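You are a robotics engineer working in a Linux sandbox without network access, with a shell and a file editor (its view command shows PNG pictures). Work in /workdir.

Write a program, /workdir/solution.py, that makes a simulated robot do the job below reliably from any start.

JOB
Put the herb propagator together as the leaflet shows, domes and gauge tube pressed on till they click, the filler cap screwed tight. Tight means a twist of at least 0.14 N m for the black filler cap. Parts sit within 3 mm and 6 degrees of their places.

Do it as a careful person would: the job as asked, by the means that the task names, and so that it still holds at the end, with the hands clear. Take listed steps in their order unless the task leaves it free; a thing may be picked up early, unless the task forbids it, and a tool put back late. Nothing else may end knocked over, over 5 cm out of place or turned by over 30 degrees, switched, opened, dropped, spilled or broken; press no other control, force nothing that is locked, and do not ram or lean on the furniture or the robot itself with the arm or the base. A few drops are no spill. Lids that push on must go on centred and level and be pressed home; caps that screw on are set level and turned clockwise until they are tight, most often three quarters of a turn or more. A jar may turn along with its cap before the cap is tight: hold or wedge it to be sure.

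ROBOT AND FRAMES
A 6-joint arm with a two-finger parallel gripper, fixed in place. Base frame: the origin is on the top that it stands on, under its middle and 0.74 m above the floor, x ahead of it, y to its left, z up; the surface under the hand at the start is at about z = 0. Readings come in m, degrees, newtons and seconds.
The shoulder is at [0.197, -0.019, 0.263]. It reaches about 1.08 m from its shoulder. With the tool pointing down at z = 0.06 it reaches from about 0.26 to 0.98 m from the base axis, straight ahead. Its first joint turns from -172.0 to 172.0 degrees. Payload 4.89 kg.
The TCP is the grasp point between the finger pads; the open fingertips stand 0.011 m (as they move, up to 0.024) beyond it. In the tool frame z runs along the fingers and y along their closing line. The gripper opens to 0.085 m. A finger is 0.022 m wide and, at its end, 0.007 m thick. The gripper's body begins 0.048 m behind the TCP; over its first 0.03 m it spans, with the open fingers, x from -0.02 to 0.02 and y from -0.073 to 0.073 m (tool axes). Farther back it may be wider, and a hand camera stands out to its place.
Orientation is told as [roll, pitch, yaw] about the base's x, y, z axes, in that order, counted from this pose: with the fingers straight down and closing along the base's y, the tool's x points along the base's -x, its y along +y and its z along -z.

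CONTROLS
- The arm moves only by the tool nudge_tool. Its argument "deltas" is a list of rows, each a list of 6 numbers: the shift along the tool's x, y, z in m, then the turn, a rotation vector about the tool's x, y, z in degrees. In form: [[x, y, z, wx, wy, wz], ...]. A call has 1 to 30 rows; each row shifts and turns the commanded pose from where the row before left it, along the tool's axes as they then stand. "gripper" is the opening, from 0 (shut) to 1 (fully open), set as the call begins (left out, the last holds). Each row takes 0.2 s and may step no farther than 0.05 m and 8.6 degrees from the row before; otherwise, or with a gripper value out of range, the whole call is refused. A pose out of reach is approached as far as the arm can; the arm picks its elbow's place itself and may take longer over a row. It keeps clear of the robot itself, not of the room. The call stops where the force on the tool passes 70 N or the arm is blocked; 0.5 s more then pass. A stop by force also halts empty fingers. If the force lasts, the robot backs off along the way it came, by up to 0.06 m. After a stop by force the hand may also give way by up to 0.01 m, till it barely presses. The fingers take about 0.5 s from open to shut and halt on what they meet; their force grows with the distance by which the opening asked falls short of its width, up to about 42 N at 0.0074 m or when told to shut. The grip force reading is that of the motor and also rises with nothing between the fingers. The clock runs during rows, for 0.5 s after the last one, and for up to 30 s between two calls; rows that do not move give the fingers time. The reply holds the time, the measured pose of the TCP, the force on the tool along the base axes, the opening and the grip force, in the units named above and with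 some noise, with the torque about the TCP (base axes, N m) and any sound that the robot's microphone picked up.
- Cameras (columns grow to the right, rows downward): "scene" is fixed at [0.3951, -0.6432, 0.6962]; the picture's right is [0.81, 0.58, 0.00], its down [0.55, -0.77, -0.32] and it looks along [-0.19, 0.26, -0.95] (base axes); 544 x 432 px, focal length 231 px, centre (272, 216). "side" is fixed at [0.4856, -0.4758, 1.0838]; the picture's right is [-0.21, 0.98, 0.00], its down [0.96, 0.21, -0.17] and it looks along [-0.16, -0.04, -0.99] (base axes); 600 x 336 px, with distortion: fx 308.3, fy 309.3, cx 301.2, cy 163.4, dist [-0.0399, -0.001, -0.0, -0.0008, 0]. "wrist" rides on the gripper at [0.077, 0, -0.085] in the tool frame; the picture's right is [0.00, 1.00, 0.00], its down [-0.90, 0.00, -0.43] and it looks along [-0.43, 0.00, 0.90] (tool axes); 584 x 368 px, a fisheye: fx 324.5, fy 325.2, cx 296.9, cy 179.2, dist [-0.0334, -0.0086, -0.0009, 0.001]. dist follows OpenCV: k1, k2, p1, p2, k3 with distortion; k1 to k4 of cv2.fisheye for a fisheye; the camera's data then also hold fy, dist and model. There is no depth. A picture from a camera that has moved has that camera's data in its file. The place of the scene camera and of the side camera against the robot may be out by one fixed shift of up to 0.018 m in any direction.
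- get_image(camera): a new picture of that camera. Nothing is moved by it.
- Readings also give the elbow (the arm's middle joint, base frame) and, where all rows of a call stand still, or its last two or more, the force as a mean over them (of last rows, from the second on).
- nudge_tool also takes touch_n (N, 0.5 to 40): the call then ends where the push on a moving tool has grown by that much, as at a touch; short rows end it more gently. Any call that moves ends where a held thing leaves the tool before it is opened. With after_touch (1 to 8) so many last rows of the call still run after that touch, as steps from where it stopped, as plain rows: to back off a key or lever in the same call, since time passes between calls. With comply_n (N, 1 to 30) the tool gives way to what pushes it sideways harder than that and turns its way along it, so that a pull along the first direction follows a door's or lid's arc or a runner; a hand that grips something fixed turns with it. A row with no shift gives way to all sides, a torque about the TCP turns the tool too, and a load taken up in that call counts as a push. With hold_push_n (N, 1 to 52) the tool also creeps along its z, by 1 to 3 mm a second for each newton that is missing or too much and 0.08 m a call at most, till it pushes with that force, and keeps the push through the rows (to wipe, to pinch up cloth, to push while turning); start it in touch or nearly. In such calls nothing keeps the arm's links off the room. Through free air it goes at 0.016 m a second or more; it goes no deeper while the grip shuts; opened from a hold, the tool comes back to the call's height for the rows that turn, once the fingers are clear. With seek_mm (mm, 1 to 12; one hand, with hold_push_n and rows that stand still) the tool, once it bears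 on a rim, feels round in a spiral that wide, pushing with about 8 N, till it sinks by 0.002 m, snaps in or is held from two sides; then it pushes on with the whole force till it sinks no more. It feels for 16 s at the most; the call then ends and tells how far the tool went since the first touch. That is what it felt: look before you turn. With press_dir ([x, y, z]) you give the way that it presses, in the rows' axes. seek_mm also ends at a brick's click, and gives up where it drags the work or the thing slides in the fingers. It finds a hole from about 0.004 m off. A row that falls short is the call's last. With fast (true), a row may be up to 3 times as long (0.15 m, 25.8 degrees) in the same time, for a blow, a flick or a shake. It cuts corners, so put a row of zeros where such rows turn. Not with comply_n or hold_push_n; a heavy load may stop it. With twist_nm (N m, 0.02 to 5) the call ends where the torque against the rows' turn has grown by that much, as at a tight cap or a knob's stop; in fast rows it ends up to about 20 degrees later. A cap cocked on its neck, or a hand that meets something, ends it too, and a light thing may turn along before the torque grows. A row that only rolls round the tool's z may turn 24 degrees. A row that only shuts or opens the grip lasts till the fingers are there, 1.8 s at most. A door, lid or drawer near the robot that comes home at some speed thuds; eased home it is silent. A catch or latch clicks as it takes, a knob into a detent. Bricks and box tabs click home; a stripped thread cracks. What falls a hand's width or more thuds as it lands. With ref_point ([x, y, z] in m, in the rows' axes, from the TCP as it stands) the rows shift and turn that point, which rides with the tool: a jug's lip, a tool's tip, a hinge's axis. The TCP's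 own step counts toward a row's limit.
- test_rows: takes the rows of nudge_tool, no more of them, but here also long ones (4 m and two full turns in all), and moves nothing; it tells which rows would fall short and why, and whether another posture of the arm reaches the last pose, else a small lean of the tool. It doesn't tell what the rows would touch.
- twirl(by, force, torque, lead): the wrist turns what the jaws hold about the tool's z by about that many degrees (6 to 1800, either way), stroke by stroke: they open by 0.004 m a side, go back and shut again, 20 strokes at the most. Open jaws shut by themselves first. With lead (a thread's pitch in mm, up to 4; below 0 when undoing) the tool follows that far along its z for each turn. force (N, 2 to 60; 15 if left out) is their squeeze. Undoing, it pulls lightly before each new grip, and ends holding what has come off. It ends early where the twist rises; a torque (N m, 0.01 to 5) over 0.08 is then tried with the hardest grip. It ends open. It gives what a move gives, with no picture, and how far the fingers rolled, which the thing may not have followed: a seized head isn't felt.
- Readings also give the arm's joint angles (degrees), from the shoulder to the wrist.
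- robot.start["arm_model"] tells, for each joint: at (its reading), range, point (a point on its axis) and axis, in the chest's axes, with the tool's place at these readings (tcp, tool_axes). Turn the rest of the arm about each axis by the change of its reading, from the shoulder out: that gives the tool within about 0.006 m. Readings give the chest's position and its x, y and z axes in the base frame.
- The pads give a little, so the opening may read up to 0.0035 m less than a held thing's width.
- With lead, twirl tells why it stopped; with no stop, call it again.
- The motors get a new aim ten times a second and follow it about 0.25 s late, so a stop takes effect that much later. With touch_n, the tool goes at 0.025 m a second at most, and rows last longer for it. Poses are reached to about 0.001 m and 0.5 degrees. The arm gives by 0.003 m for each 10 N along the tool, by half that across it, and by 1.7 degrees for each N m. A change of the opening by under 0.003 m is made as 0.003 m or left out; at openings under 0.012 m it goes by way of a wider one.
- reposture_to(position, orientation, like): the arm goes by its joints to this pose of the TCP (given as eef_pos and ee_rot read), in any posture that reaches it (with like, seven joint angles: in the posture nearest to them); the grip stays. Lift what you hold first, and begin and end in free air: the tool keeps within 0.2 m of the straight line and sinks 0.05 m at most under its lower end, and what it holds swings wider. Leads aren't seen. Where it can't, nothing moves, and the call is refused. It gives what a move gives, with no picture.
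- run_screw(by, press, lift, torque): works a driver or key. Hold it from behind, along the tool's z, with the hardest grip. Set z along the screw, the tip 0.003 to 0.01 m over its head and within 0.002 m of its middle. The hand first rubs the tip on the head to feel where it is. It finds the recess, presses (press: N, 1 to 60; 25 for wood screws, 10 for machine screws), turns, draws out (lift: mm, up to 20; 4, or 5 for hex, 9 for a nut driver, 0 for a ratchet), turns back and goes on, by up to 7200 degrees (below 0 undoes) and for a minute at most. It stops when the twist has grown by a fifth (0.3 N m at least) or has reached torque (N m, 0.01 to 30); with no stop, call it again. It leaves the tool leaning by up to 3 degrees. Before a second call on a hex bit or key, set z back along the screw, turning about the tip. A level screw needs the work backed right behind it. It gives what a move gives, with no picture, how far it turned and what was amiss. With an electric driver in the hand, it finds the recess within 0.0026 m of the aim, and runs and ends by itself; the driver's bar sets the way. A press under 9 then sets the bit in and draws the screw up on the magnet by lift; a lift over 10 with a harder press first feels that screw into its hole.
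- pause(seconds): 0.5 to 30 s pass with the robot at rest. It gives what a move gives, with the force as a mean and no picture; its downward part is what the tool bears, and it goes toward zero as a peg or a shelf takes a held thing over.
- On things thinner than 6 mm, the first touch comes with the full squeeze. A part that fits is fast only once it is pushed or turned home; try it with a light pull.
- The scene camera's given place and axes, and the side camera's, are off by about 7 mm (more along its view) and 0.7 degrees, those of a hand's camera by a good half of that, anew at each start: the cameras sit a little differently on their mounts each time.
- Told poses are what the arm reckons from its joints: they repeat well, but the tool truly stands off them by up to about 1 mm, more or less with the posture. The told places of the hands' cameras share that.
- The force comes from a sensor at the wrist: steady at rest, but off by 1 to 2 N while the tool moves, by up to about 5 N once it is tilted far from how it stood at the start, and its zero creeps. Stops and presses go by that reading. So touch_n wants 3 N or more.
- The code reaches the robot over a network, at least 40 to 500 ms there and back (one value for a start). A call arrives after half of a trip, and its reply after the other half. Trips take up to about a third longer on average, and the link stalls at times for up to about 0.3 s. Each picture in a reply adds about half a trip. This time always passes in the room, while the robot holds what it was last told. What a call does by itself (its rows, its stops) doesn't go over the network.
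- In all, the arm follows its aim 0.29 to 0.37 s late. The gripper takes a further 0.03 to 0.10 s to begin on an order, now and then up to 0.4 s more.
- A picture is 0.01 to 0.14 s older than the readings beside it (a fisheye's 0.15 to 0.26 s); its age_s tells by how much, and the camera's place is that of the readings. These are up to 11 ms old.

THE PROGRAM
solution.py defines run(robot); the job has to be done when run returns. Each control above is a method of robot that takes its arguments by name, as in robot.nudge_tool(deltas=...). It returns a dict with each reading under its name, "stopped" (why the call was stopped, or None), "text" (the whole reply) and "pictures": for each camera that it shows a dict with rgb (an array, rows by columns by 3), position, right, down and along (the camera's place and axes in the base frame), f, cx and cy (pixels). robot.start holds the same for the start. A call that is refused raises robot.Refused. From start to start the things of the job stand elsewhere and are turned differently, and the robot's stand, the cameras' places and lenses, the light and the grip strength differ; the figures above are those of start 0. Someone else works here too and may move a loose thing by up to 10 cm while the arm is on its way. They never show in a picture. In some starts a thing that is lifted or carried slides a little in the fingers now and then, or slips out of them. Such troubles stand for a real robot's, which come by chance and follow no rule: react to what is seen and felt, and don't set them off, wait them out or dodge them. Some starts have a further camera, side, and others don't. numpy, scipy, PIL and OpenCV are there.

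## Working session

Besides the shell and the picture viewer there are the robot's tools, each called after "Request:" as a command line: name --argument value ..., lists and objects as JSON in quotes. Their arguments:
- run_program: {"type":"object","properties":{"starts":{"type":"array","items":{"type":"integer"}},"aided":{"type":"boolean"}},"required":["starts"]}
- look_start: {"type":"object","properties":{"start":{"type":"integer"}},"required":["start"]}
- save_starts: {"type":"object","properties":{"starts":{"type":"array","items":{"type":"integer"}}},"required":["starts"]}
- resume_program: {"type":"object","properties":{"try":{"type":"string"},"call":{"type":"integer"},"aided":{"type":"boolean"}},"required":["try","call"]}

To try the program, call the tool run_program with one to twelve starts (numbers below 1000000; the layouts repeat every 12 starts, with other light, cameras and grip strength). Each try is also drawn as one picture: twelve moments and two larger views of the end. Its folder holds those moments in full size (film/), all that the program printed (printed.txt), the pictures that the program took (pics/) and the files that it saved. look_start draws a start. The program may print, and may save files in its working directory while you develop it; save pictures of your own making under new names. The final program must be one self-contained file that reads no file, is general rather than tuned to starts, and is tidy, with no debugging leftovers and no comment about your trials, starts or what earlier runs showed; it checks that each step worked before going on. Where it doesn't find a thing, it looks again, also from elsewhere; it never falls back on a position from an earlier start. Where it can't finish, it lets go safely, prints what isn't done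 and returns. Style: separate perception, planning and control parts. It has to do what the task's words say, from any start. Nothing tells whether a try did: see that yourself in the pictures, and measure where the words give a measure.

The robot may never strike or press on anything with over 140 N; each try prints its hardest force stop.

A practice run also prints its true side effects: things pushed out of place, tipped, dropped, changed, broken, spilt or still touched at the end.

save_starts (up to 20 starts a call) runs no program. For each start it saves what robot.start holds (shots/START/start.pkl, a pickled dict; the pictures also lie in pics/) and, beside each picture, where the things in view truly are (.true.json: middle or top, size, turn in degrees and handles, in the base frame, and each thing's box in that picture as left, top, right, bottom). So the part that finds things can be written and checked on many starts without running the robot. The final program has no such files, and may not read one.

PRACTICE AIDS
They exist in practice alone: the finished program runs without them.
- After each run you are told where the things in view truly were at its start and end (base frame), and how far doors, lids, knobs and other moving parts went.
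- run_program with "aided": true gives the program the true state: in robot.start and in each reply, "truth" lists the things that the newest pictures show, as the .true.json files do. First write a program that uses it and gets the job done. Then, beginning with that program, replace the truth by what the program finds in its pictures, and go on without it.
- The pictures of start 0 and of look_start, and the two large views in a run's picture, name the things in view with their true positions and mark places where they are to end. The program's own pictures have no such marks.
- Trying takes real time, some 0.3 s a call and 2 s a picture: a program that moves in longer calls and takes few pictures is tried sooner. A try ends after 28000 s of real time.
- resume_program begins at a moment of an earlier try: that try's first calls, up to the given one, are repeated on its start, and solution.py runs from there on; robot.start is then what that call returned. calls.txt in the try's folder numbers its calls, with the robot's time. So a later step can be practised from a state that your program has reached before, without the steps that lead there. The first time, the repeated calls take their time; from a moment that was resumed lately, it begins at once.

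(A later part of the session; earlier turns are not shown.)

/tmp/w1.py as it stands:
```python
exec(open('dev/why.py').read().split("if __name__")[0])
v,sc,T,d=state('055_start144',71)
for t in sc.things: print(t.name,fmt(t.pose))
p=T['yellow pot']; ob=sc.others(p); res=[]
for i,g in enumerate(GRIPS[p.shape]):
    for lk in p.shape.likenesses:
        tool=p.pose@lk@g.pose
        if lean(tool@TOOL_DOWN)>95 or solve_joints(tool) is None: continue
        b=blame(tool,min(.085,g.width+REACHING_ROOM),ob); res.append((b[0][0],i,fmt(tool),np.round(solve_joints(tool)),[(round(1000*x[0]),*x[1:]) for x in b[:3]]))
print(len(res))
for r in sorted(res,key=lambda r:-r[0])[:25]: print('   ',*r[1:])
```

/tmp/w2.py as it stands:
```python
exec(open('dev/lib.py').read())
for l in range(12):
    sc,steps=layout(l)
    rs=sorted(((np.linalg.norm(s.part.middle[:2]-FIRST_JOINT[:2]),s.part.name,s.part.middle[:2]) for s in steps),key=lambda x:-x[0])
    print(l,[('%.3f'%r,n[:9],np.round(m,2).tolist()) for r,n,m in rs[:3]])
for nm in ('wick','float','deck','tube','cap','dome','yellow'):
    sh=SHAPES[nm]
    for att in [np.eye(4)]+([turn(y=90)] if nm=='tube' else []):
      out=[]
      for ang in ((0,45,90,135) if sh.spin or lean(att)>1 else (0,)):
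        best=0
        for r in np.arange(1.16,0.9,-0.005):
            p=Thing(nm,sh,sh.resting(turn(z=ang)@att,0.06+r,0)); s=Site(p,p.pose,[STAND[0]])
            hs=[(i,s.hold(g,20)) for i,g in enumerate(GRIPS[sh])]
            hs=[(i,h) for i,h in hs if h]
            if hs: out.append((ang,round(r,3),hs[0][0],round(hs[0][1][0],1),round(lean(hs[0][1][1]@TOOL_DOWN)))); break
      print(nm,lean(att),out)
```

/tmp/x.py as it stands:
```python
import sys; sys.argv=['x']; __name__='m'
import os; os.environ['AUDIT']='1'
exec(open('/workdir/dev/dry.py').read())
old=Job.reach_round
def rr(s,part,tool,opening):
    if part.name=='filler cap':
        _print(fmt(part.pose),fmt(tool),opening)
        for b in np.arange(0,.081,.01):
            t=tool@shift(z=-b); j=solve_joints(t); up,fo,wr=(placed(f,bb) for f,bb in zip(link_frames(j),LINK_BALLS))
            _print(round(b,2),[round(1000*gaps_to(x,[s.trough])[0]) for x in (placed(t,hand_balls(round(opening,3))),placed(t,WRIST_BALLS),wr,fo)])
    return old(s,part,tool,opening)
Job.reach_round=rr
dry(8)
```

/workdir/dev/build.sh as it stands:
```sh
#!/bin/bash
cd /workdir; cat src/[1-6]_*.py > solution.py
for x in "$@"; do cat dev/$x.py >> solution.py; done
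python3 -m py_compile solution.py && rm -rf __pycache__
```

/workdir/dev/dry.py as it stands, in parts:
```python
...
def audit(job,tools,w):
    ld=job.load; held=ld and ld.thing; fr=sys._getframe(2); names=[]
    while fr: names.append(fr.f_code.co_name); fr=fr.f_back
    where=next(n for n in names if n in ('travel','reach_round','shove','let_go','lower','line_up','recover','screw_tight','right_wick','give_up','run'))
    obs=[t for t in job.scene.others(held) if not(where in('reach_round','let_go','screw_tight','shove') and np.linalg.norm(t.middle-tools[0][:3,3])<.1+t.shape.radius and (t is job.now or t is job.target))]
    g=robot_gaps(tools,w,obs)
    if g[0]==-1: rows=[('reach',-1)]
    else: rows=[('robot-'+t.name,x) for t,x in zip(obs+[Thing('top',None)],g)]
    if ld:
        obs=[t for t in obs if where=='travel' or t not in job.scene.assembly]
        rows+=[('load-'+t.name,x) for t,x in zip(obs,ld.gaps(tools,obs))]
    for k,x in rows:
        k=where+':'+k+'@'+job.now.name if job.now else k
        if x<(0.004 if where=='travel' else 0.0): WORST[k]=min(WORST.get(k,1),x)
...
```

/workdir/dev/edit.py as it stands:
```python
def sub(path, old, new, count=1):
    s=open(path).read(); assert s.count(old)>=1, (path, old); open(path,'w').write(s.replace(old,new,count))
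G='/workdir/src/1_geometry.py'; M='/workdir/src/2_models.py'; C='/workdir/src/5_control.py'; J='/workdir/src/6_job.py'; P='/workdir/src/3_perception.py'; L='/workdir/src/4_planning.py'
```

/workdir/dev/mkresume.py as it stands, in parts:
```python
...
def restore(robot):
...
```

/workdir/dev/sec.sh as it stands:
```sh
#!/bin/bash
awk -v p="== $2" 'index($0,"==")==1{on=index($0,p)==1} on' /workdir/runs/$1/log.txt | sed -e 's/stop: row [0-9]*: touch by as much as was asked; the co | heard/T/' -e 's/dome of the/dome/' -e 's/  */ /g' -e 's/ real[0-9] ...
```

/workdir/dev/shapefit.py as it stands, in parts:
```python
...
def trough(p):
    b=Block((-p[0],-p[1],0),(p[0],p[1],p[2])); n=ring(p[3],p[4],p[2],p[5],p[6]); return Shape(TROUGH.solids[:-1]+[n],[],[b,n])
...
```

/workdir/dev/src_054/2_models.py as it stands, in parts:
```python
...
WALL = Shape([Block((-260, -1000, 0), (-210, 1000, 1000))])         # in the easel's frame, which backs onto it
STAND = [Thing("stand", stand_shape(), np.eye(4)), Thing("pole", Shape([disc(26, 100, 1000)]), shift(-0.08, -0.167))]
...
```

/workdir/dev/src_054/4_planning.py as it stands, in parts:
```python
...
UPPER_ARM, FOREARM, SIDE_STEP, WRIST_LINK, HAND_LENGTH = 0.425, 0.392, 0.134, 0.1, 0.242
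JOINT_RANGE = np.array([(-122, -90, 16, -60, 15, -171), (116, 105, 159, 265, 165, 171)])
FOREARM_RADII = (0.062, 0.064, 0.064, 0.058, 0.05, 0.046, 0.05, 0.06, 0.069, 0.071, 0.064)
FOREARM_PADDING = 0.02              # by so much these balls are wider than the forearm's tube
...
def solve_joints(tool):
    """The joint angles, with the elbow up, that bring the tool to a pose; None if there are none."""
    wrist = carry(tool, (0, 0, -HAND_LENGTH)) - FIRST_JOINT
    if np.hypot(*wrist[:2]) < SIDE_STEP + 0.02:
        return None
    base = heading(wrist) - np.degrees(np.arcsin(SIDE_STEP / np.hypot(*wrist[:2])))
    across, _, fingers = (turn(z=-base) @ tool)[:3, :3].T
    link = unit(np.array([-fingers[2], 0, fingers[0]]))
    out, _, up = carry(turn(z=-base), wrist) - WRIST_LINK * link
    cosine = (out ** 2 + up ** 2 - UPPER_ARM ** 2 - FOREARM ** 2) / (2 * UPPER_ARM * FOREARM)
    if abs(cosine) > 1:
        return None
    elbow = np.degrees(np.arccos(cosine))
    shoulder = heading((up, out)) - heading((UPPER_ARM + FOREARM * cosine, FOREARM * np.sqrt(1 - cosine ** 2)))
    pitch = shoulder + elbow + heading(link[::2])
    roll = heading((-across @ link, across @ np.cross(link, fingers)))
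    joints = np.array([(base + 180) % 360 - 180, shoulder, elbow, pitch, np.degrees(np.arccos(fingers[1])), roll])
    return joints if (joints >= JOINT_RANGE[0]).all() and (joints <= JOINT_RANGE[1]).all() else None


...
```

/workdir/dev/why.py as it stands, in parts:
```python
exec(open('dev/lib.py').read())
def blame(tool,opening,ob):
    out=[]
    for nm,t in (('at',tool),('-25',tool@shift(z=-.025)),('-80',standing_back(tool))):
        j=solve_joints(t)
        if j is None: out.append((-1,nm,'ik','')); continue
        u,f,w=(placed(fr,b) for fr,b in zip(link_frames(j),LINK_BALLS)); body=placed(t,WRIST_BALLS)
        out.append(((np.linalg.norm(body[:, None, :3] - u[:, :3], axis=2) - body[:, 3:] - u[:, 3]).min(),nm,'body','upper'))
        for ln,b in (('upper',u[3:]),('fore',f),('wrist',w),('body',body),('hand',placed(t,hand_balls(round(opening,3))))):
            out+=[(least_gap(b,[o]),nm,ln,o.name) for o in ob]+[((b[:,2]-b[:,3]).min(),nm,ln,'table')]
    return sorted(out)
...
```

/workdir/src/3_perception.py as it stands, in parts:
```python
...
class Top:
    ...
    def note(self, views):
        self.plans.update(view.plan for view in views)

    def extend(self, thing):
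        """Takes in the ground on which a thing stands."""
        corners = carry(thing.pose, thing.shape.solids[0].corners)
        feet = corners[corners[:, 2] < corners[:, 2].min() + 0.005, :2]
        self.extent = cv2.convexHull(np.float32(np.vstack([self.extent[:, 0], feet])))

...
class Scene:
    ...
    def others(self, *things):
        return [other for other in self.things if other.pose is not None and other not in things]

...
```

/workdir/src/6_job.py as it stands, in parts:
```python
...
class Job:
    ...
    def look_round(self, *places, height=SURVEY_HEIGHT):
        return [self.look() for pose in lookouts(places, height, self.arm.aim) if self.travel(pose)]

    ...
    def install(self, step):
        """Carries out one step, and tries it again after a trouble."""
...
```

```bash
cd /workdir; cp -r src dev/src_055; PYTHONPATH=dev python3 - <<'E'
from edit import *
sub(L,"JOINT_RANGE = np.array([(-122, -90, 16, -60, 15, -171), (116, 105, 159, 265, 165, 171)])\n",
"JOINT_RANGE = np.array([(-122, -90, 4, -60, 15, -171), (116, 105, 159, 265, 165, 171)])\nSTRETCHED = 16                      # the elbow goes straighter only low down, where lifting bends it again\n")
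sub(L,"""    return joints if (joints >= JOINT_RANGE[0]).all() and (joints <= JOINT_RANGE[1]).all() else None
""","""    is_in_range = (joints >= JOINT_RANGE[0]).all() and (joints <= JOINT_RANGE[1]).all()
    return joints if is_in_range and (elbow > STRETCHED or up < -0.12) else None
""")
E
python3 /tmp/w1.py | tail -8; python3 /tmp/w2.py | tail -8; export OMP_NUM_THREADS=1; AUDIT=1 python3 dev/moved.py 204,; dev/sec.sh 055_start148 "dome of the blue pot" | head -60
```

```text
orange pot (260.9 -588.3 24.9 | h-47.6 lean0.0)
yellow pot (229.8 -1060.9 0.0 | h-0.0 lean0.0)
blue pot (461.4 -505.8 0.0 | h-0.0 lean0.0)
dome of the orange pot (261.0 -253.8 0.0 | h0.0 lean0.0)
dome of the yellow pot (454.1 -357.7 0.0 | h-0.0 lean0.0)
dome of the blue pot (194.9 -146.5 0.0 | h0.0 lean0.0)
leaflet (28.0 -497.1 0.0 | h1.4 lean0.0)
wall (28.0 -497.1 0.0 | h1.4 lean0.0)
wick 0.0 [(0, np.float64(1.13), 85, np.float64(7.7), 45), (45, np.float64(1.06), 67, np.float64(8.1), 45), (90, np.float64(0.965), 86, np.float64(3.6), 12), (135, np.float64(1.045), 59, np.float64(6.7), 45)]
float 0.0 [(0, np.float64(1.085), 9, np.float64(7.1), 60)]
deck 0.0 [(0, np.float64(1.09), 10, np.float64(6.6), 45), (45, np.float64(1.08), 45, np.float64(6.6), 45), (90, np.float64(0.98), 26, np.float64(7.0), 45), (135, np.float64(1.035), 36, np.float64(6.6), 45)]
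tube 0.0 [(0, np.float64(1.08), 24, np.float64(11.1), 60)]
tube 90.0 [(0, np.float64(1.075), 34, np.float64(7.6), 45), (45, np.float64(1.055), 33, np.float64(11.1), 47), (90, np.float64(1.07), 35, np.float64(8.0), 45), (135, np.float64(1.05), 21, np.float64(10.7), 47)]
cap 0.0 [(0, np.float64(1.065), 8, np.float64(4.9), 45)]
dome 0.0 [(0, np.float64(1.085), 9, np.float64(7.1), 60)]
yellow 0.0 [(0, np.float64(1.08), 9, np.float64(7.2), 60)]
== dome blue pot call 384
 look 88 (88.1 -273.0 124.1 | h119.9 lean20.5) call 387 t796
 search dome blue pot 0.93 (75.4 -251.0 0.0 | h0.0 lean0.0) 0.4s
 grasp dome blue pot 4 (77.8 -255.1 79.3 | h120.0 lean20.0) gap6.0
 look 89 (83.6 -265.3 111.8 | h119.9 lean20.0) call 391 t802
 fit dome blue pot 1 0.91 >0.91 0.0 0.0 0.0 
 look 90 (77.3 -255.4 79.1 | h119.9 lean20.0) call 393 t806
 fit dome blue pot 1 0.63/0.65 >0.63 -0.1 0.3 0.0 
 look 91 (77.3 -255.4 79.1 | h119.9 lean20.0) call 396 t810
 fit dome blue pot 1 0.74/0.69 >0.74 0.2 0.2 -0.0 
 width 13.3
 look 92 (484.7 -142.4 193.7 | h150.7 lean20.3) call 399 t816
 fit dome blue pot 1 0.58/0.58/0.61/0.61 >0.58 -0.0 -0.0 0.0 -0.0 -0.0 0.0 
 fit trough 11 0.96 >0.96 0.3 0.3 0.0 
 fit trough 4 0.93 >0.93 0.1 0.0 0.0 
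 fit pot deck 7 0.93 >0.93 -0.0 -0.0 0.0 
 fit blue pot 1 0.00 >0.00 0.0 0.0 0.0 
 look 93 (484.7 -142.4 164.5 | h150.8 lean19.8) call 403 t823
 fit dome blue pot 1 0.35/0.51/0.72/0.81 >0.48 -0.6 0.1 1.5 0.7 1.6 0.0 
 fit trough 11 0.96 >0.96 -0.0 -0.1 0.0 
 fit trough 4 0.96 >0.96 0.0 0.0 -0.0 
 fit pot deck 7 0.94 >0.94 -0.1 -0.0 0.0 
 fit blue pot 1 0.69 >0.69 -0.1 0.1 0.0 
 look 94 (483.8 -141.6 164.8 | h150.9 lean18.3) call 408 t830
 fit dome blue pot 1 0.43/0.50/0.79/0.71 >0.55 -0.9 0.2 0.3 0.4 0.9 0.0 
 fit trough 11 0.95 >0.95 -0.2 0.1 0.0 
 fit trough 4 0.97 >0.97 -0.1 0.0 -0.0 
 fit pot deck 7 0.92 >0.92 0.0 0.0 0.0 
 fit blue pot 1 0.75 >0.75 -0.0 0.0 0.0 
 T None (483.5 -141.4 154.8 | h150.9 lean17.1) [0.0, 1.7, 2.3] w13.3
 bears at 5.4
 T None (482.4 -140.2 154.9 | h150.9 lean17.2) [-0.1, 1.9, 1.8] w13.3
 bears at 5.5
 stop: row 6: touch by as much as was asked; the com | heard None (485.9 -141.2 155.8 | h150.9 lean17.1) [-0.4, 1.6, 1.7] w13.3
 bears at 6.4
 T None (483.2 -142.3 155.6 | h150.9 lean17.2) [-0.1, 1.3, 1.4] w13.3
 bears at 6.2
 stop: row 9: touch by as much as was asked; the com | heard None (486.8 -140.8 155.7 | h151.3 lean17.2) [-0.1, 1.8, 1.3] w13.3
 bears at 6.3
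 T None (483.7 -142.9 155.7 | h151.2 lean17.0) [-0.1, 2.1, 1.6] w13.3
 bears at 6.3
 T None (484.3 -139.4 156.0 | h150.9 lean16.9) [0.4, 2.0, 1.9] w13.3
 bears at 6.6
 T None (484.1 -142.5 155.7 | h150.9 lean16.9) [-0.3, 1.9, 2.3] w13.3
 bears at 6.3
 press 10 {'seek_mm': 4} [-4. -0.5 -0.6] [-0.99, 2.57, 9.48]
!!! dome blue pot: it does not go into its seat
 look 95 (484.1 -143.0 195.9 | h151.1 lean20.0) call 457 t935
 fit dome blue pot 1 0.31/0.51/0.62/0.66 >0.43 -0.1 -0.1 2.9 -0.0 0.0 0.0 
 fit trough 11 0.90 >0.90 0.0 -0.2 -0.0 
 fit trough 4 0.93 >0.93 -0.0 0.0 0.0 
 fit pot deck 7 0.86/0.86 >0.86 0.0 -0.0 -0.0 
 fit blue pot 1 0.54 >0.54 0.0 -0.0 -0.0 
 look 96 (484.8 -142.3 161.1 | h151.1 lean19.9) call 463 t945
 fit dome blue pot 1 0.34/0.37/0.69/0.68 >0.45 0.8 -1.2 -1.8 -1.5 -2.0 0.1 
 fit trough 11 0.91 >0.91 0.0 0.1 -0.0 
 fit trough 4 0.96 >0.96 -0.0 0.0 0.0 
 fit pot deck 7 0.87/0.87 >0.87 0.0 -0.0 -0.0 
 fit blue pot 1 0.60 >0.60 0.0 -0.1 -0.0 
 look 97 (485.7 -142.7 161.5 | h151.2 lean23.0) call 468 t953Traceback (most recent call last):
  File "/tmp/w1.py", line 9, in <module>
    b=blame(tool,min(.085,g.width+REACHING_ROOM),ob); res.append((b[0][0],i,fmt(tool),np.round(solve_joints(tool)),[(round(1000*x[0]),*x[1:]) for x in b[:3]]))
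  File "<string>", line 10, in blame
NameError: name 'least_gap' is not defined
Traceback (most recent call last):
  File "/workdir/dev/moved.py", line 26, in <module>
    try: job.install(step); ok=True
         ~~~~~~~~~~~^^^^^^
  File "<string>", line 72, in <lambda>
  File "/workdir/src/6_job.py", line 511, in install
    self.fit(step)
    ~~~~~~~~^^^^^^
  File "/workdir/src/6_job.py", line 472, in fit
    self.fetch(step)
    ~~~~~~~~~~^^^^^^
  File "/workdir/src/6_job.py", line 310, in fetch
    elif self.take(step.part, self.seat(step)):
         ~~~~~~~~~^^^^^^^^^^^^^^^^^^^^^^^^^^^^
  File "/workdir/src/6_job.py", line 286, in take
    if self.restage(start, goal):
       ~~~~~~~~~~~~^^^^^^^^^^^^^
  File "/workdir/src/6_job.py", line 262, in restage
    self.put_down(chain([stopover.pose], self.resting_places(start.part)))
    ~~~~~~~~~~~~~^^^^^^^^^^^^^^^^^^^^^^^^^^^^^^^^^^^^^^^^^^^^^^^^^^^^^^^^^
  File "<string>", line 72, in <lambda>
  File "/workdir/src/6_job.py", line 373, in put_down
    self.set_down(poses)
    ~~~~~~~~~~~~~^^^^^^^
  File "/workdir/src/6_job.py", line 369, in set_down
    return self.lower(pose)
           ~~~~~~~~~~^^^^^^
  File "<string>", line 66, in <lambda>
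  File "/workdir/src/5_control.py", line 58, in move
    self.follow([straight_line(self.aim, pose)], **options)
    ~~~~~~~~~~~^^^^^^^^^^^^^^^^^^^^^^^^^^^^^^^^^^^^^^^^^^^^
  File "/workdir/src/5_control.py", line 51, in follow
    failure = self.send([pose for leg in legs for pose in leg + leg[-1:]] + [end], **options)
  File "/workdir/src/5_control.py", line 39, in send
    self.note(self.robot.nudge_tool(deltas=self.rows_through(batch), **options))
              ~~~~~~~~~~~~~~~~~~~~~^^^^^^^^^^^^^^^^^^^^^^^^^^^^^^^^^^^^^^^^^^^^
  File "<string>", line 49, in nudge_tool
  File "<string>", line 29, in audit
StopIteration
```

```bash
cd /workdir; sed -i "s/'right_wick','give_up','run'))/'right_wick','give_up','set_down','install','run'))/" dev/dry.py; sed -i 's/^def blame/def least_gap(b,obs): return gaps_to(b,obs).min()\ndef blame/' dev/why.py; python3 /tmp/w1.py | tail -4;  export OMP_NUM_THREADS=1; AUDIT=1 python3 dev/moved.py 204,; dev/sec.sh 055_start148 "dome of the blue pot" | sed -n 60,110p; python3 dev/ov.py 055_start148 "92:dome of the blue pot" "93:dome of the blue pot" "94:dome of the blue pot" "96:dome of the blue pot" 2>&1 | tail -3; cat dev/ov.py dev/crop.py
```

```text
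    9 (229.8 -1050.8 62.0 | h90.0 lean60.0) [-88.  98.   8. 166.  92.   1.] [(10, 'at', 'body', 'table'), (12, '-80', 'wrist', 'filler cap'), (14, '-80', 'wrist', 'trough')]
    13 (229.8 -1048.1 51.4 | h90.0 lean60.0) [-88.  98.   9. 167.  92.   1.] [(0, 'at', 'body', 'table'), (3, '-80', 'wrist', 'trough'), (3, '-80', 'wrist', 'filler cap')]
    9 (227.2 -1051.1 62.0 | h105.0 lean60.0) [-91.  95.  14. 168.  76.  -8.] [(-1, '-80', 'fore', 'leaflet'), (7, 'at', 'fore', 'leaflet'), (7, '-25', 'fore', 'leaflet')]
    13 (226.5 -1048.6 51.4 | h105.0 lean60.0) [-91.  96.  14. 169.  76.  -8.] [(-7, '-80', 'fore', 'leaflet'), (0, 'at', 'body', 'table'), (1, '-25', 'fore', 'leaflet')]
204 L0 yellow pot OK 7s (312.8 -1045.2 0.0 | h-0.0 lean0.0) r1.075 via yellow pot
 look 97 (485.7 -142.7 161.5 | h151.2 lean23.0) call 468 t953
 fit dome blue pot 1 0.79/0.71 >0.79 0.0 -0.1 0.2 -0.0 -0.0 0.0 
 fit trough 11 0.94 >0.94 0.0 -0.1 0.0 
 fit trough 4 0.96 >0.96 0.0 -0.0 0.0 
 fit pot deck 7 0.91 >0.91 -0.0 -0.0 -0.0 
 fit blue pot 1 0.00 >0.00 0.0 0.0 -0.0 
 T None (486.4 -143.0 151.7 | h151.3 lean22.6) [0.0, 1.5, 2.1] w13.3
 bears at 2.3
 stop: None | heard snap (486.7 -143.0 150.5 | h151.4 lean22.7) [-4.0, 3.9, 20.1] w13.3
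 press 20 {} [ 0.3 0. -1.2] [-2.76, 3.0, 17.86]
 look 98 (513.4 -158.0 224.6 | h151.2 lean22.5) call 475 t970
 fit trough 11 0.85 >0.85 0.1 -0.0 0.0 
 fit trough 4 0.95 >0.95 0.0 -0.0 -0.0 
 fit pot deck 7 0.79/0.79 >0.79 0.0 -0.0 0.0 
 fit blue pot 1 0.00 >0.00 0.0 0.0 0.0 
!!! The propagator is put together.
# ov.py run n[:name,...] ... -> dev/a.png montage with overlays
import sys; exec(open('/workdir/dev/lib.py').read())
run=sys.argv[1]; ims=[]
for a in sys.argv[2:]:
    n,_,names=a.partition(':'); v,sc,T,d=state(run,int(n))
    th=[t for t in sc.others() if names and any(k in t.name for k in names.split(','))]
    im=overlay(v,th,sc.others(),sc=2 if len(sys.argv)<5 else 1)
    cv2.putText(im,n,(5,20),0,0.7,(0,0,255),2); ims.append(im)
per=1 if len(ims)<3 else 2
while len(ims)%per: ims.append(0*ims[0])
cv2.imwrite('/workdir/dev/a.png',np.vstack([np.hstack(ims[i:i+per]) for i in range(0,len(ims),per)]))
# crop.py run:n:name ... -> zoomed crops after a small refit
import sys; exec(open('/workdir/dev/lib.py').read())
tiles=[]
for a in sys.argv[1:]:
    r,n,name=a.split(':'); v,sc,T,d=state(r,int(n)); th=[t for t in sc.others() if name in t.name]; th=min(th,key=lambda t:np.linalg.norm(t.middle-d['tool'][:3,3]))
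    im=overlay(v,[th],sc.others(),3); c=(v.project(th.middle)*3).astype(int); x=np.clip(c[0]-260,0,im.shape[1]-520); y=np.clip(c[1]-200,0,im.shape[0]-400)
    t=im[y:y+400,x:x+520].copy(); cv2.putText(t,a,(3,14),0,.5,(0,0,255),1); tiles.append(t)
per=min(3,len(tiles))
while len(tiles)%per: tiles.append(0*tiles[0])
cv2.imwrite('/workdir/dev/a.png',np.vstack([np.hstack(tiles[i:i+per]) for i in range(0,len(tiles),per)]))
```

```bash
cd /workdir; python3 dev/crop.py 055_start148:91:dome 055_start148:92:dome 055_start148:93:dome 055_start148:94:dome 055_start148:96:dome 055_start148:97:dome
```

```text
(no output)
```

View /workdir/dev/a.png

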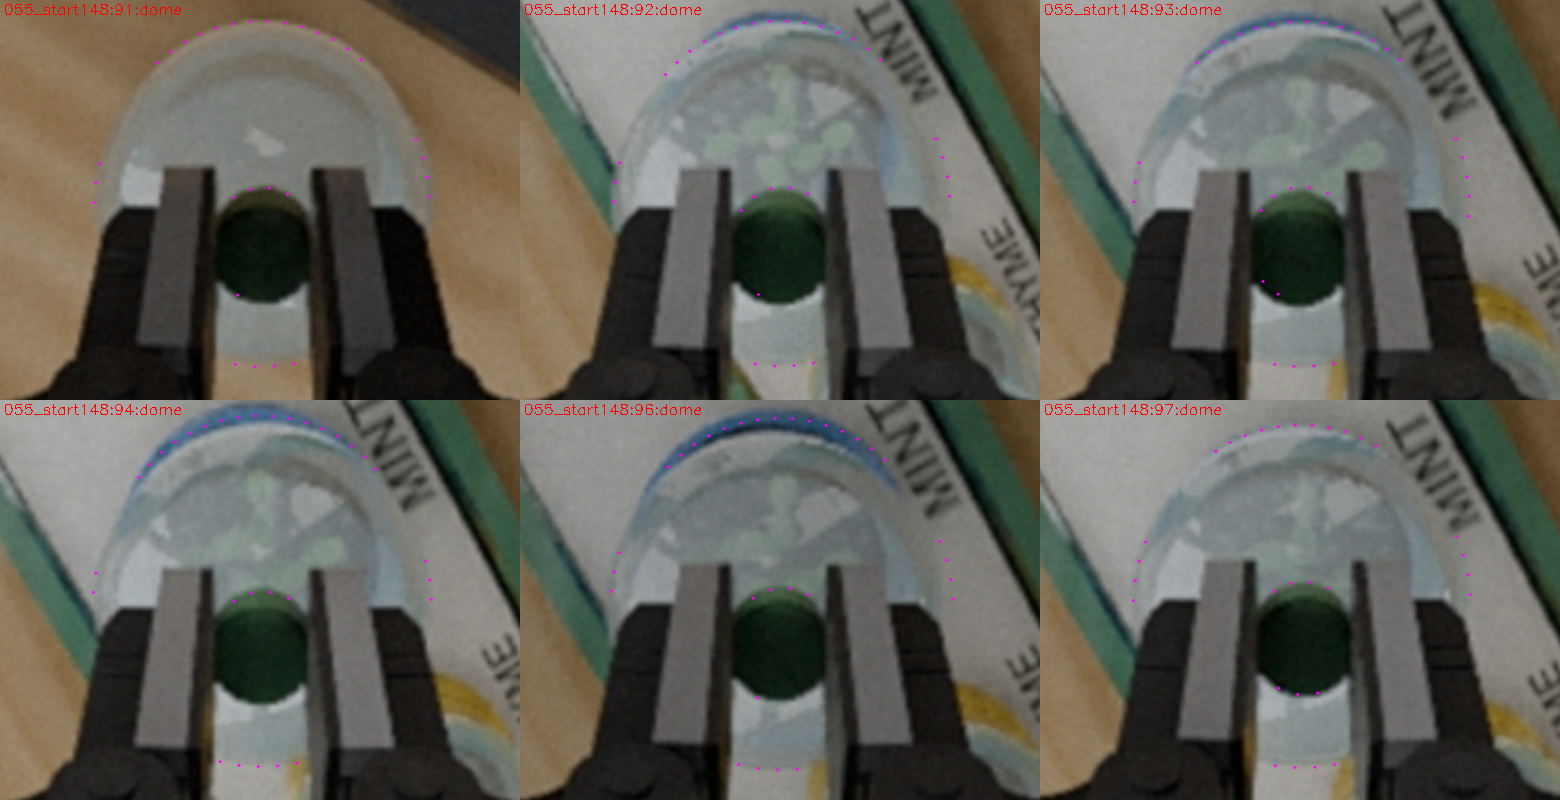

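```bash
cd /workdir; dev/build.sh debug
```

```text
(no output)
```

Request:
run_program --starts '[144]'

```text
start 144: the program ran to its end; ended at 767 s after 435 calls; force stops 0; side effects: none; picture: runs/056_start144/film.png
truly, at the start (base frame, m): green herb trough middle [0.265, -0.516, 0.035], turned 87.0 degrees; felt wick bar middle [0.228, -0.814, 0.009], turned 167.0 degrees; red float middle [0.124, -0.383, 0.034], turned 24.0 degrees; cream pot deck middle [0.117, -0.559, 0.01], turned 90.0 degrees; orange basil pot middle [0.008, -0.771, 0.033], turned 15.0 degrees; yellow thyme pot middle [0.285, -0.979, 0.033], turned 28.0 degrees; blue mint pot middle [0.462, -0.504, 0.033], turned -136.0 degrees; clear dome middle [0.195, -0.145, 0.031], turned 65.0 degrees; clear dome middle [0.455, -0.356, 0.031], turned -132.0 degrees; clear dome middle [0.262, -0.253, 0.031], turned -21.0 degrees; clear gauge tube middle [0.156, -0.321, 0.013], turned 154.0 degrees; black filler cap middle [0.32, -0.159, 0.008], turned 34.0 degrees; herb propagator leaflet middle [-0.065, -0.505, 0.133], turned 92.0 degrees
truly, at the end (base frame, m): green herb trough middle [0.264, -0.516, 0.035], turned 87.0 degrees; felt wick bar middle [0.264, -0.516, 0.015], turned 87.0 degrees; red float middle [0.271, -0.38, 0.04], turned 37.0 degrees; cream pot deck middle [0.266, -0.488, 0.056], turned 87.0 degrees; orange basil pot middle [0.261, -0.589, 0.058], turned -48.0 degrees; yellow thyme pot middle [0.265, -0.517, 0.058], turned 24.0 degrees; blue mint pot middle [0.268, -0.445, 0.058], turned -155.0 degrees; clear dome middle [0.268, -0.445, 0.103], turned 32.0 degrees; clear dome middle [0.261, -0.589, 0.103], turned -150.0 degrees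; clear dome middle [0.265, -0.517, 0.103], turned -24.0 degrees; clear gauge tube middle [0.271, -0.381, 0.076], turned 57.0 degrees; black filler cap middle [0.257, -0.656, 0.065], turned -161.0 degrees; herb propagator leaflet middle [-0.065, -0.505, 0.133], turned 92.0 degrees
The propagator is put together.
```

```bash
cd /workdir; dev/sec.sh 056_start144 "yellow pot" | head -40; cat runs/056_start144/printed.txt
```

```text
== yellow pot call 289
 look 60 (284.6 -908.8 169.4 | h89.9 lean14.6) call 291 t536
 search yellow pot 0.74 (285.1 -980.5 0.0 | h0.0 lean0.0) 0.3s
 grasp yellow pot 5 (283.8 -975.5 65.3 | h105.0 lean30.0) gap15.8
 look 61 (278.3 -958.2 96.0 | h104.8 lean30.1) call 295 t542
 fit yellow pot 1 0.80 >0.80 0.2 -0.2 -0.0 
 look 62 (282.2 -975.5 65.6 | h104.8 lean30.1) call 297 t544
 fit yellow pot 1 0.79/0.79 >0.79 0.1 -0.3 0.0 
 look 63 (284.3 -976.0 65.2 | h105.0 lean29.9) call 301 t549
 fit yellow pot 1 0.81 >0.81 -0.7 0.3 -0.0 
 width 55.2
 look 64 (263.6 -512.0 155.3 | h102.1 lean30.1) call 304 t555
 fit yellow pot 1 0.74/0.74 >0.74 -0.2 -0.1 0.0 -0.0 0.1 -0.0 
 fit trough 7 0.96 >0.96 0.0 0.2 0.0 
 fit trough 4 0.95 >0.95 -0.1 0.0 0.1 
 fit pot deck 3 0.95 >0.95 0.1 0.0 -0.0 
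 look 65 (263.8 -512.6 115.3 | h102.1 lean30.1) call 306 t558
 fit yellow pot 1 0.66/0.65/0.69 >0.66 0.0 -0.0 0.1 -0.0 -0.0 0.0 
 fit trough 7 0.94 >0.94 0.1 0.0 0.0 
 fit trough 4 0.95 >0.95 -0.0 -0.1 0.0 
 fit pot deck 3 0.92 >0.92 0.0 -0.0 -0.0 
 stop: row 5: touch by as much as was asked; the com | heard None (264.2 -512.3 90.0 | h102.1 lean30.1) [-0.7, -0.7, 1.1] w55.2
 bears at 0.0
 look 66 (255.5 -472.8 159.6 | h102.1 lean30.1) call 315 t577
 fit trough 7 0.89 >0.89 -0.1 0.1 -0.1 
 fit trough 4 0.95 >0.95 -0.0 -0.2 -0.0 
 fit pot deck 3 0.85/0.85 >0.85 0.0 0.0 0.0 
 fit yellow pot 1 0.56/0.58 >0.56 0.5 -0.4 -0.0 
The propagator is put together.
```

```bash
cd /workdir; cat dev/mkresume.py dev/build.sh; echo ----; cat dev/exp.py | head -40; echo ---; cat dev/debug.py; sed -n 286,297p runs/055_start144/calls.txt | cut -c1-160
```

```text
# mkresume.py run look  -> dev/state.py : embeds the logged state; defines restore(robot)->Job
import sys,pickle,base64,zlib
d=pickle.load(open(f'/workdir/runs/{sys.argv[1]}/v{int(sys.argv[2]):03d}.pkl','rb')); d={k:d[k] for k in('things','mount','load','width')}
open('/workdir/dev/state.py','w').write(f'''
import base64
STATE=pickle.loads(base64.b64decode({base64.b64encode(pickle.dumps(d))!r}))
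def restore(robot):
    job=Job(robot); job.scene.mount=STATE['mount']; T={{t.name:t for t in job.scene.things}}
    for n,s,p,a in STATE['things']:
        if n not in T: T[n]=Thing(n,SHAPES[s]); job.scene.things.append(T[n])
        T[n].pose=p
        if a: job.scene.assembly[T[n]]={{s.part.name:s.base for s in job.steps}}.get(n)
    if STATE['load']: job.load=Load(T[STATE['load'][0]],STATE['load'][1],STATE['width']); DBG['grasped']=job.load.in_tool
    job.T=T; job.S={{s.part.name:s for s in job.steps}}
    return job
''')
#!/bin/bash
cd /workdir; cat src/[1-6]_*.py > solution.py
for x in "$@"; do cat dev/$x.py >> solution.py; done
python3 -m py_compile solution.py && rm -rf __pycache__
----
def run(robot):
    job=restore(robot); step=job.S[EXP_PART]
    job.scene.top.note(job.look_round(job.trough.middle))
    for t in job.scene.others(*STAND):
        if t.shape is not WALL: job.scene.top.extend(t)
    job.fallen.add(step.part)
    for s in job.steps:
        if s.part in job.scene.assembly and s.fastening: job.fastened.add(s.part)
    job.install(step)
EXP_PART='orange pot'
---


# ---- debugging
import pickle, time, traceback
np.set_printoptions(precision=2, suppress=True, linewidth=200)
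def fmt(p):
    return 'None' if p is None else '(%.1f %.1f %.1f | h%.1f lean%.1f)' % (*(p[:3, 3] * 1000), heading(p[:3, 0]), min(lean(p), 180 - lean(p)))
def dd(a, b): return difference(a, b) * [1e3, 1e3, 1e3, 1, 1, 1]
LOG = open('log.txt', 'w'); DBG = {'n': 0, 'truth': [], 'calls': 0}; T0 = time.time()
def log(*a): print(*a, file=LOG, flush=True)
_print = print
def print(*a, **k):
    _print(*a, **k)
    if 'file' not in k: _print('!!!', *a, file=LOG, flush=True)
def wrap(owner, name):
    def deco(f):
        old = getattr(owner, name); setattr(owner, name, lambda *a, **k: f(old, *a, **k))
    return deco
KEY = {TROUGH: 'trough', DECK: 'deck', WICK: 'wick', FLOAT: 'float', TUBE: 'tube', CAP: 'cap', DOME: 'dome', POTS[ORANGE]: 'orange', POTS[YELLOW]: 'yellow', POTS[BLUE]: 'blue'}
SHAPES = {**{v: k for k, v in KEY.items()}, 'leaflet': LEAFLET, 'stand': STAND[0].shape, 'pole': STAND[1].shape, 'wall': WALL}
def err(thing):
    c = [t for t in DBG['truth'] if KEY.get(thing.shape, '?') in t['name']]
    if not c or thing.pose is None: return ''
    t = min(c, key=lambda t: np.linalg.norm(thing.middle - t['centre']))
    return 'err[%.1f %.1f %.1f] tilt%s' % (*(thing.middle - t['centre']) * 1000, t['tilt'])
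@wrap(Job, 'look')
def _(old, self):
    if self.load: self.load.thing.pose = self.arm.pose @ self.load.in_tool
    r = self.arm.robot.get_image(camera='wrist'); pic = r['pictures']['wrist']; DBG['truth'] = r.get('truth', [])
    DBG['n'] += 1; names = {v: k for k, v in SHAPES.items()}
    d = {'pic': {**pic, 'rgb': None}, 'png': cv2.imencode('.png', pic['rgb'][:, :, ::-1])[1], 'tool': self.arm.pose, 'width': self.arm.width, 'mount': self.scene.mount, 'tint': self.scene.tint, 'truth': DBG['truth'],
         'things': [(t.name, names[t.shape], t.pose, t in self.scene.assembly) for t in self.scene.things], 'load': self.load and (self.load.thing.name, self.load.in_tool)}
    pickle.dump(d, open('v%03d.pkl' % DBG['n'], 'wb'))
    log('  look', DBG['n'], fmt(self.arm.pose), 'call', DBG['calls'], 't%.0f' % self.arm.reply['t'], 'real%.0f' % (time.time() - T0)); DBG['calls'] += 1
    if self.load and DBG['truth'] and DBG['grasped'] is not None:
        th = Thing('', self.load.thing.shape, self.arm.pose @ DBG['grasped']); c = [t for t in DBG['truth'] if KEY[th.shape] in t['name']]
        if c:
            t = min(c, key=lambda t: np.linalg.norm(th.middle - t['centre']))
            log('    INHAND', self.load.thing.name, 'moved(tool)', ((t['centre'] - th.middle) @ self.arm.pose[:3, :3] * 1000).round(1), 'tilt %d vs %.0f' % (t['tilt'], lean(th.pose)), 'w%.1f' % (1000 * self.arm.width))
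    return self.scene.view(pic, self.arm.width)
@wrap(Arm, 'note')
def _(old, self, reply):
    old(self, reply); DBG['calls'] += reply is not self.robot.start
    if reply.get('stopped') or reply.get('heard'): log('    stop:', str(reply.get('stopped')).replace('stopped in ', '').replace('the force on the tool changed', 'touch')[:45], '| heard', reply.get('heard'), fmt(self.pose), reply['contact_force'], 'w%.1f' % (1000 * self.width))
@wrap(Scene, 'fit')
def _(old, self, *a):
    r = old(self, *a); DBG['fits'].append('%.2f' % r); return r
@wrap(Scene, 'settle')
def _(old, self, view, things, guesses, tool=None):
    DBG['fits'] = []; before = things[0].pose; r = old(self, view, things, guesses, tool)
    f = shift(*carry(before, things[0].shape.middle)); d = dd(f, things[0].pose @ inverse(before) @ f)
    log('    fit', things[0].name.replace(' of the', ''), len(things), '/'.join(DBG['fits']), '>%.2f' % r, ' '.join('%.1f' % x for x in (d if tool is not None or guesses is ASKEW else d[[0, 1, 5]])), err(things[0])); return r
@wrap(Scene, 'search')
def _(old, self, views, part, attitudes, reach=np.inf):
    t = time.time(); r = old(self, views, part, attitudes, reach)
    log('    search', part.name, '%.2f' % r[0], fmt(r[1]), err(Thing('', part.shape, r[1])), '%.1fs' % (time.time() - t)); return r
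@wrap(Scene, 'calibrate')
def _(old, self, *a):
    r = old(self, *a); log('  calibrate %.2f' % r, dd(np.eye(4), self.mount), fmt(a[2].pose), err(a[2]), 'tint', self.tint); return r
@wrap(Job, 'grasp')
def _(old, self, site, grip, tool):
    part = site.part; DBG['grasped'] = None; log('  grasp', part.name, GRIPS[part.shape].index(grip), fmt(tool), 'gap%.1f' % (1000 * site.gap(tool, grip.width))); old(self, site, grip, tool); log('    width %.1f' % (1000 * self.arm.width)); DBG['grasped'] = self.load.in_tool
@wrap(Job, 'lower')
def _(old, self, goal):
    old(self, goal); log('    bears at %.1f' % (1000 * self.height_over(goal)))
@wrap(Arm, 'press')
def _(old, self, force, **k):
    p = self.pose; old(self, force, **k); log('    press', force, k, ((self.pose - p)[:3, 3] * 1000), self.reply.get('mean force'))
@wrap(Arm, 'twirl')
def _(old, self, *a):
    r = old(self, *a); log('    twirl', r, fmt(self.pose)); return r
@wrap(Job, 'install')
def _(old, self, step):
    log('==', step.part.name, 'call', DBG['calls']); old(self, step)
@wrap(Arm, 'allows')
def _(old, self, poses):
    r = old(self, poses); DBG['calls'] += 1
    if not r: log('    NOT ALLOWED', fmt(poses[-1]))
    return r
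@wrap(Scene, 'search_askew')
def _(old, self, views, part, reach):
    t = time.time(); r = old(self, views, part, reach)
    log('    askew', part.name, len(views), '%.2f' % r[0], fmt(r[1]), err(Thing('', part.shape, r[1])), '%.1fs' % (time.time() - t)); return r
_plan_shove = plan_shove
def plan_shove(*a):
    t = time.time(); r = _plan_shove(*a); log('!!! SHOVE', r and (fmt(r[0]), fmt(r[1])), '%.1fs' % (time.time() - t)); return r
286 532.3 s test_rows
287 534.0 s nudge_tool
288 537.0 s nudge_tool
289 537.1 s get_image
290 541.6 s nudge_tool
291 541.8 s test_rows
292 543.5 s nudge_tool
293 543.6 s get_image
294 544.2 s test_rows
295 546.5 s nudge_tool
296 546.6 s get_image
297 577.4 s nudge_tool
```

```bash
cd /workdir; sed -i "s/for k in('things','mount','load','width')/for k in('things','mount','load','width','tint')/; s/job.scene.mount=STATE\['mount'\];/job.scene.mount=STATE['mount']; job.scene.tint=STATE['tint'];/" dev/mkresume.py; python3 dev/mkresume.py 055_start144 64; cat > dev/exp.py <<'E'
def run(robot):
    job=restore(robot); step=job.S[EXP_PART]
    job.scene.top.note(job.look_round(job.trough.middle))
    for t in job.scene.others(*STAND):
        if t.shape is not WALL: job.scene.top.extend(t)
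    for s in job.steps:
        if s.part in job.scene.assembly and s.fastening: job.fastened.add(s.part)
    job.install(step)
EXP_PART='yellow pot'
E
dev/build.sh debug state exp
```

```text
(no output)
```

Request:
resume_program --try "055_start144" --call 296

```text
start 144: the program ran to its end; ended at 675 s after 69 calls; force stops 0; side effects: none; picture: runs/057_start144/film.png
truly, at the start (base frame, m): green herb trough middle [0.265, -0.516, 0.035], turned 87.0 degrees; felt wick bar middle [0.228, -0.814, 0.009], turned 167.0 degrees; red float middle [0.124, -0.383, 0.034], turned 24.0 degrees; cream pot deck middle [0.117, -0.559, 0.01], turned 90.0 degrees; orange basil pot middle [0.008, -0.771, 0.033], turned 15.0 degrees; yellow thyme pot middle [0.285, -0.979, 0.033], turned 28.0 degrees; blue mint pot middle [0.462, -0.504, 0.033], turned -136.0 degrees; clear dome middle [0.195, -0.145, 0.031], turned 65.0 degrees; clear dome middle [0.455, -0.356, 0.031], turned -132.0 degrees; clear dome middle [0.262, -0.253, 0.031], turned -21.0 degrees; clear gauge tube middle [0.156, -0.321, 0.013], turned 154.0 degrees; black filler cap middle [0.32, -0.159, 0.008], turned 34.0 degrees; herb propagator leaflet middle [-0.065, -0.505, 0.133], turned 92.0 degrees
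truly, at the end (base frame, m): green herb trough middle [0.265, -0.516, 0.035], turned 87.0 degrees; felt wick bar middle [0.265, -0.517, 0.015], turned 87.0 degrees; red float middle [0.271, -0.38, 0.04], turned 37.0 degrees; cream pot deck middle [0.266, -0.487, 0.056], turned 87.0 degrees; orange basil pot middle [0.261, -0.587, 0.058], turned -33.0 degrees; yellow thyme pot middle [0.265, -0.515, 0.058], turned -40.0 degrees; blue mint pot middle [0.462, -0.504, 0.033], turned -136.0 degrees; clear dome middle [0.195, -0.145, 0.031], turned 65.0 degrees; clear dome middle [0.455, -0.356, 0.031], turned -132.0 degrees; clear dome middle [0.262, -0.253, 0.031], turned -21.0 degrees; clear gauge tube middle [0.27, -0.381, 0.076], turned 84.0 degrees; black filler cap middle [0.259, -0.656, 0.065], turned -161.0 degrees; herb propagator leaflet middle [-0.065, -0.505, 0.133], turned 92.0 degrees
```

```bash
cd /workdir; cat runs/057_start144/log.txt | cut -c1-150 | head -50
```

```text
  look 1 (263.2 -517.3 371.0 | h-37.5 lean0.1) call 2 t551 real245
  look 2 (263.4 -517.2 370.7 | h52.8 lean0.2) call 5 t555 real247
  look 3 (263.6 -517.1 370.4 | h142.7 lean0.1) call 8 t558 real249
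  look 4 (263.6 -517.4 370.8 | h-127.1 lean0.2) call 11 t562 real251
== yellow pot call 12
  look 5 (234.7 -1003.2 133.8 | h-161.5 lean35.6) call 14 t567 real253
    search yellow pot 0.79 (230.1 -1061.2 0.0 | h0.0 lean0.0)  0.5s
  grasp yellow pot 9 (230.1 -1051.0 62.0 | h90.0 lean60.0) gap10.4
  look 6 (230.6 -1020.6 79.4 | h90.4 lean59.9) call 18 t579 real261
    fit yellow pot 1 0.72/0.80 >0.72 -0.2 -0.7 -0.0 
  look 7 (230.4 -1051.4 62.2 | h90.4 lean59.9) call 20 t582 real263
    fit yellow pot 1 0.59/0.60 >0.59 0.1 -0.3 -0.0 
  look 8 (229.9 -1052.0 62.5 | h90.4 lean59.9) call 23 t585 real265
    fit yellow pot 1 0.56/0.56 >0.56 -0.5 -0.6 0.0 
    width 56.1
    stop: row 3: touch by as much as was asked; the com | heard None (145.5 -773.3 62.6 | h15.4 lean60.1) [-1.8, -0.4, -0.3] w56.1
    bears at 0.1
  look 9 (144.8 -760.0 148.5 | h60.1 lean0.1) call 32 t605 real275
    search yellow pot 0.84 (136.7 -775.9 0.1 | h-75.0 lean0.2)  1.1s
  look 10 (146.3 -759.8 148.2 | h60.1 lean0.1) call 35 t608 real277
  look 11 (121.2 -766.3 148.4 | h150.3 lean0.3) call 38 t611 real279
  look 12 (128.1 -791.7 148.4 | h-119.9 lean0.2) call 41 t615 real281
    search yellow pot 0.81 (136.9 -776.1 0.1 | h-74.9 lean0.2)  1.0s
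    askew yellow pot 3 0.82 (136.9 -776.2 0.3 | h-144.4 lean0.1)  13.2s
  grasp yellow pot 0 (136.9 -776.0 62.6 | h90.0 lean0.2) gap28.0
  look 13 (137.5 -775.9 97.3 | h90.2 lean0.1) call 45 t637 real303
    fit yellow pot 1 0.90 >0.90 0.1 -0.1 -0.0 
  look 14 (137.7 -775.8 62.5 | h90.2 lean0.1) call 47 t640 real304
    fit yellow pot 1 0.86 >0.86 0.2 0.1 0.0 
  look 15 (137.7 -775.8 62.8 | h90.2 lean0.1) call 50 t644 real307
    fit yellow pot 1 0.86 >0.86 -0.5 0.0 -0.0 
    width 55.5
  look 16 (264.0 -515.4 152.3 | h102.5 lean0.1) call 53 t648 real310
    fit yellow pot 1 0.86/0.87 >0.86 -0.1 -0.0 0.3 0.0 0.0 0.0 
    fit trough 7 0.94 >0.94 0.2 0.2 0.0 
    fit trough 4 0.92 >0.92 -0.0 -0.1 0.0 
    fit pot deck 3 0.93 >0.93 0.0 0.0 -0.0 
  look 17 (263.9 -516.3 111.8 | h102.5 lean0.1) call 59 t657 real316
    fit yellow pot 1 0.81/0.82 >0.81 -0.1 -0.0 -0.0 -0.0 0.0 -0.0 
    fit trough 7 0.93 >0.93 0.0 0.0 -0.0 
    fit trough 4 0.94 >0.94 0.0 -0.1 0.0 
    fit pot deck 3 0.92 >0.92 -0.0 -0.0 -0.1 
    stop: row 3: touch by as much as was asked; the com | heard None (265.0 -515.4 87.8 | h102.5 lean0.1) [-0.5, -0.8, -0.1] w55.5
    bears at 0.5
  look 18 (264.6 -516.0 167.5 | h102.5 lean0.1) call 68 t675 real327
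    fit trough 7 0.86 >0.86 0.1 -0.1 0.0 
    fit trough 4 0.96 >0.96 0.0 -0.0 -0.0 
    fit pot deck 3 0.82/0.82 >0.82 -0.0 -0.0 0.0 
    fit yellow pot 1 0.85 >0.85 0.4 0.2 -0.0 
```

```bash
cd /workdir; dev/build.sh debug; (OMP_NUM_THREADS=1 AUDIT=1 nice timeout 3000 python3 dev/moved.py 1320 3000 > /tmp/mvC.txt 2>&1 &)
```

```text
(no output)
```

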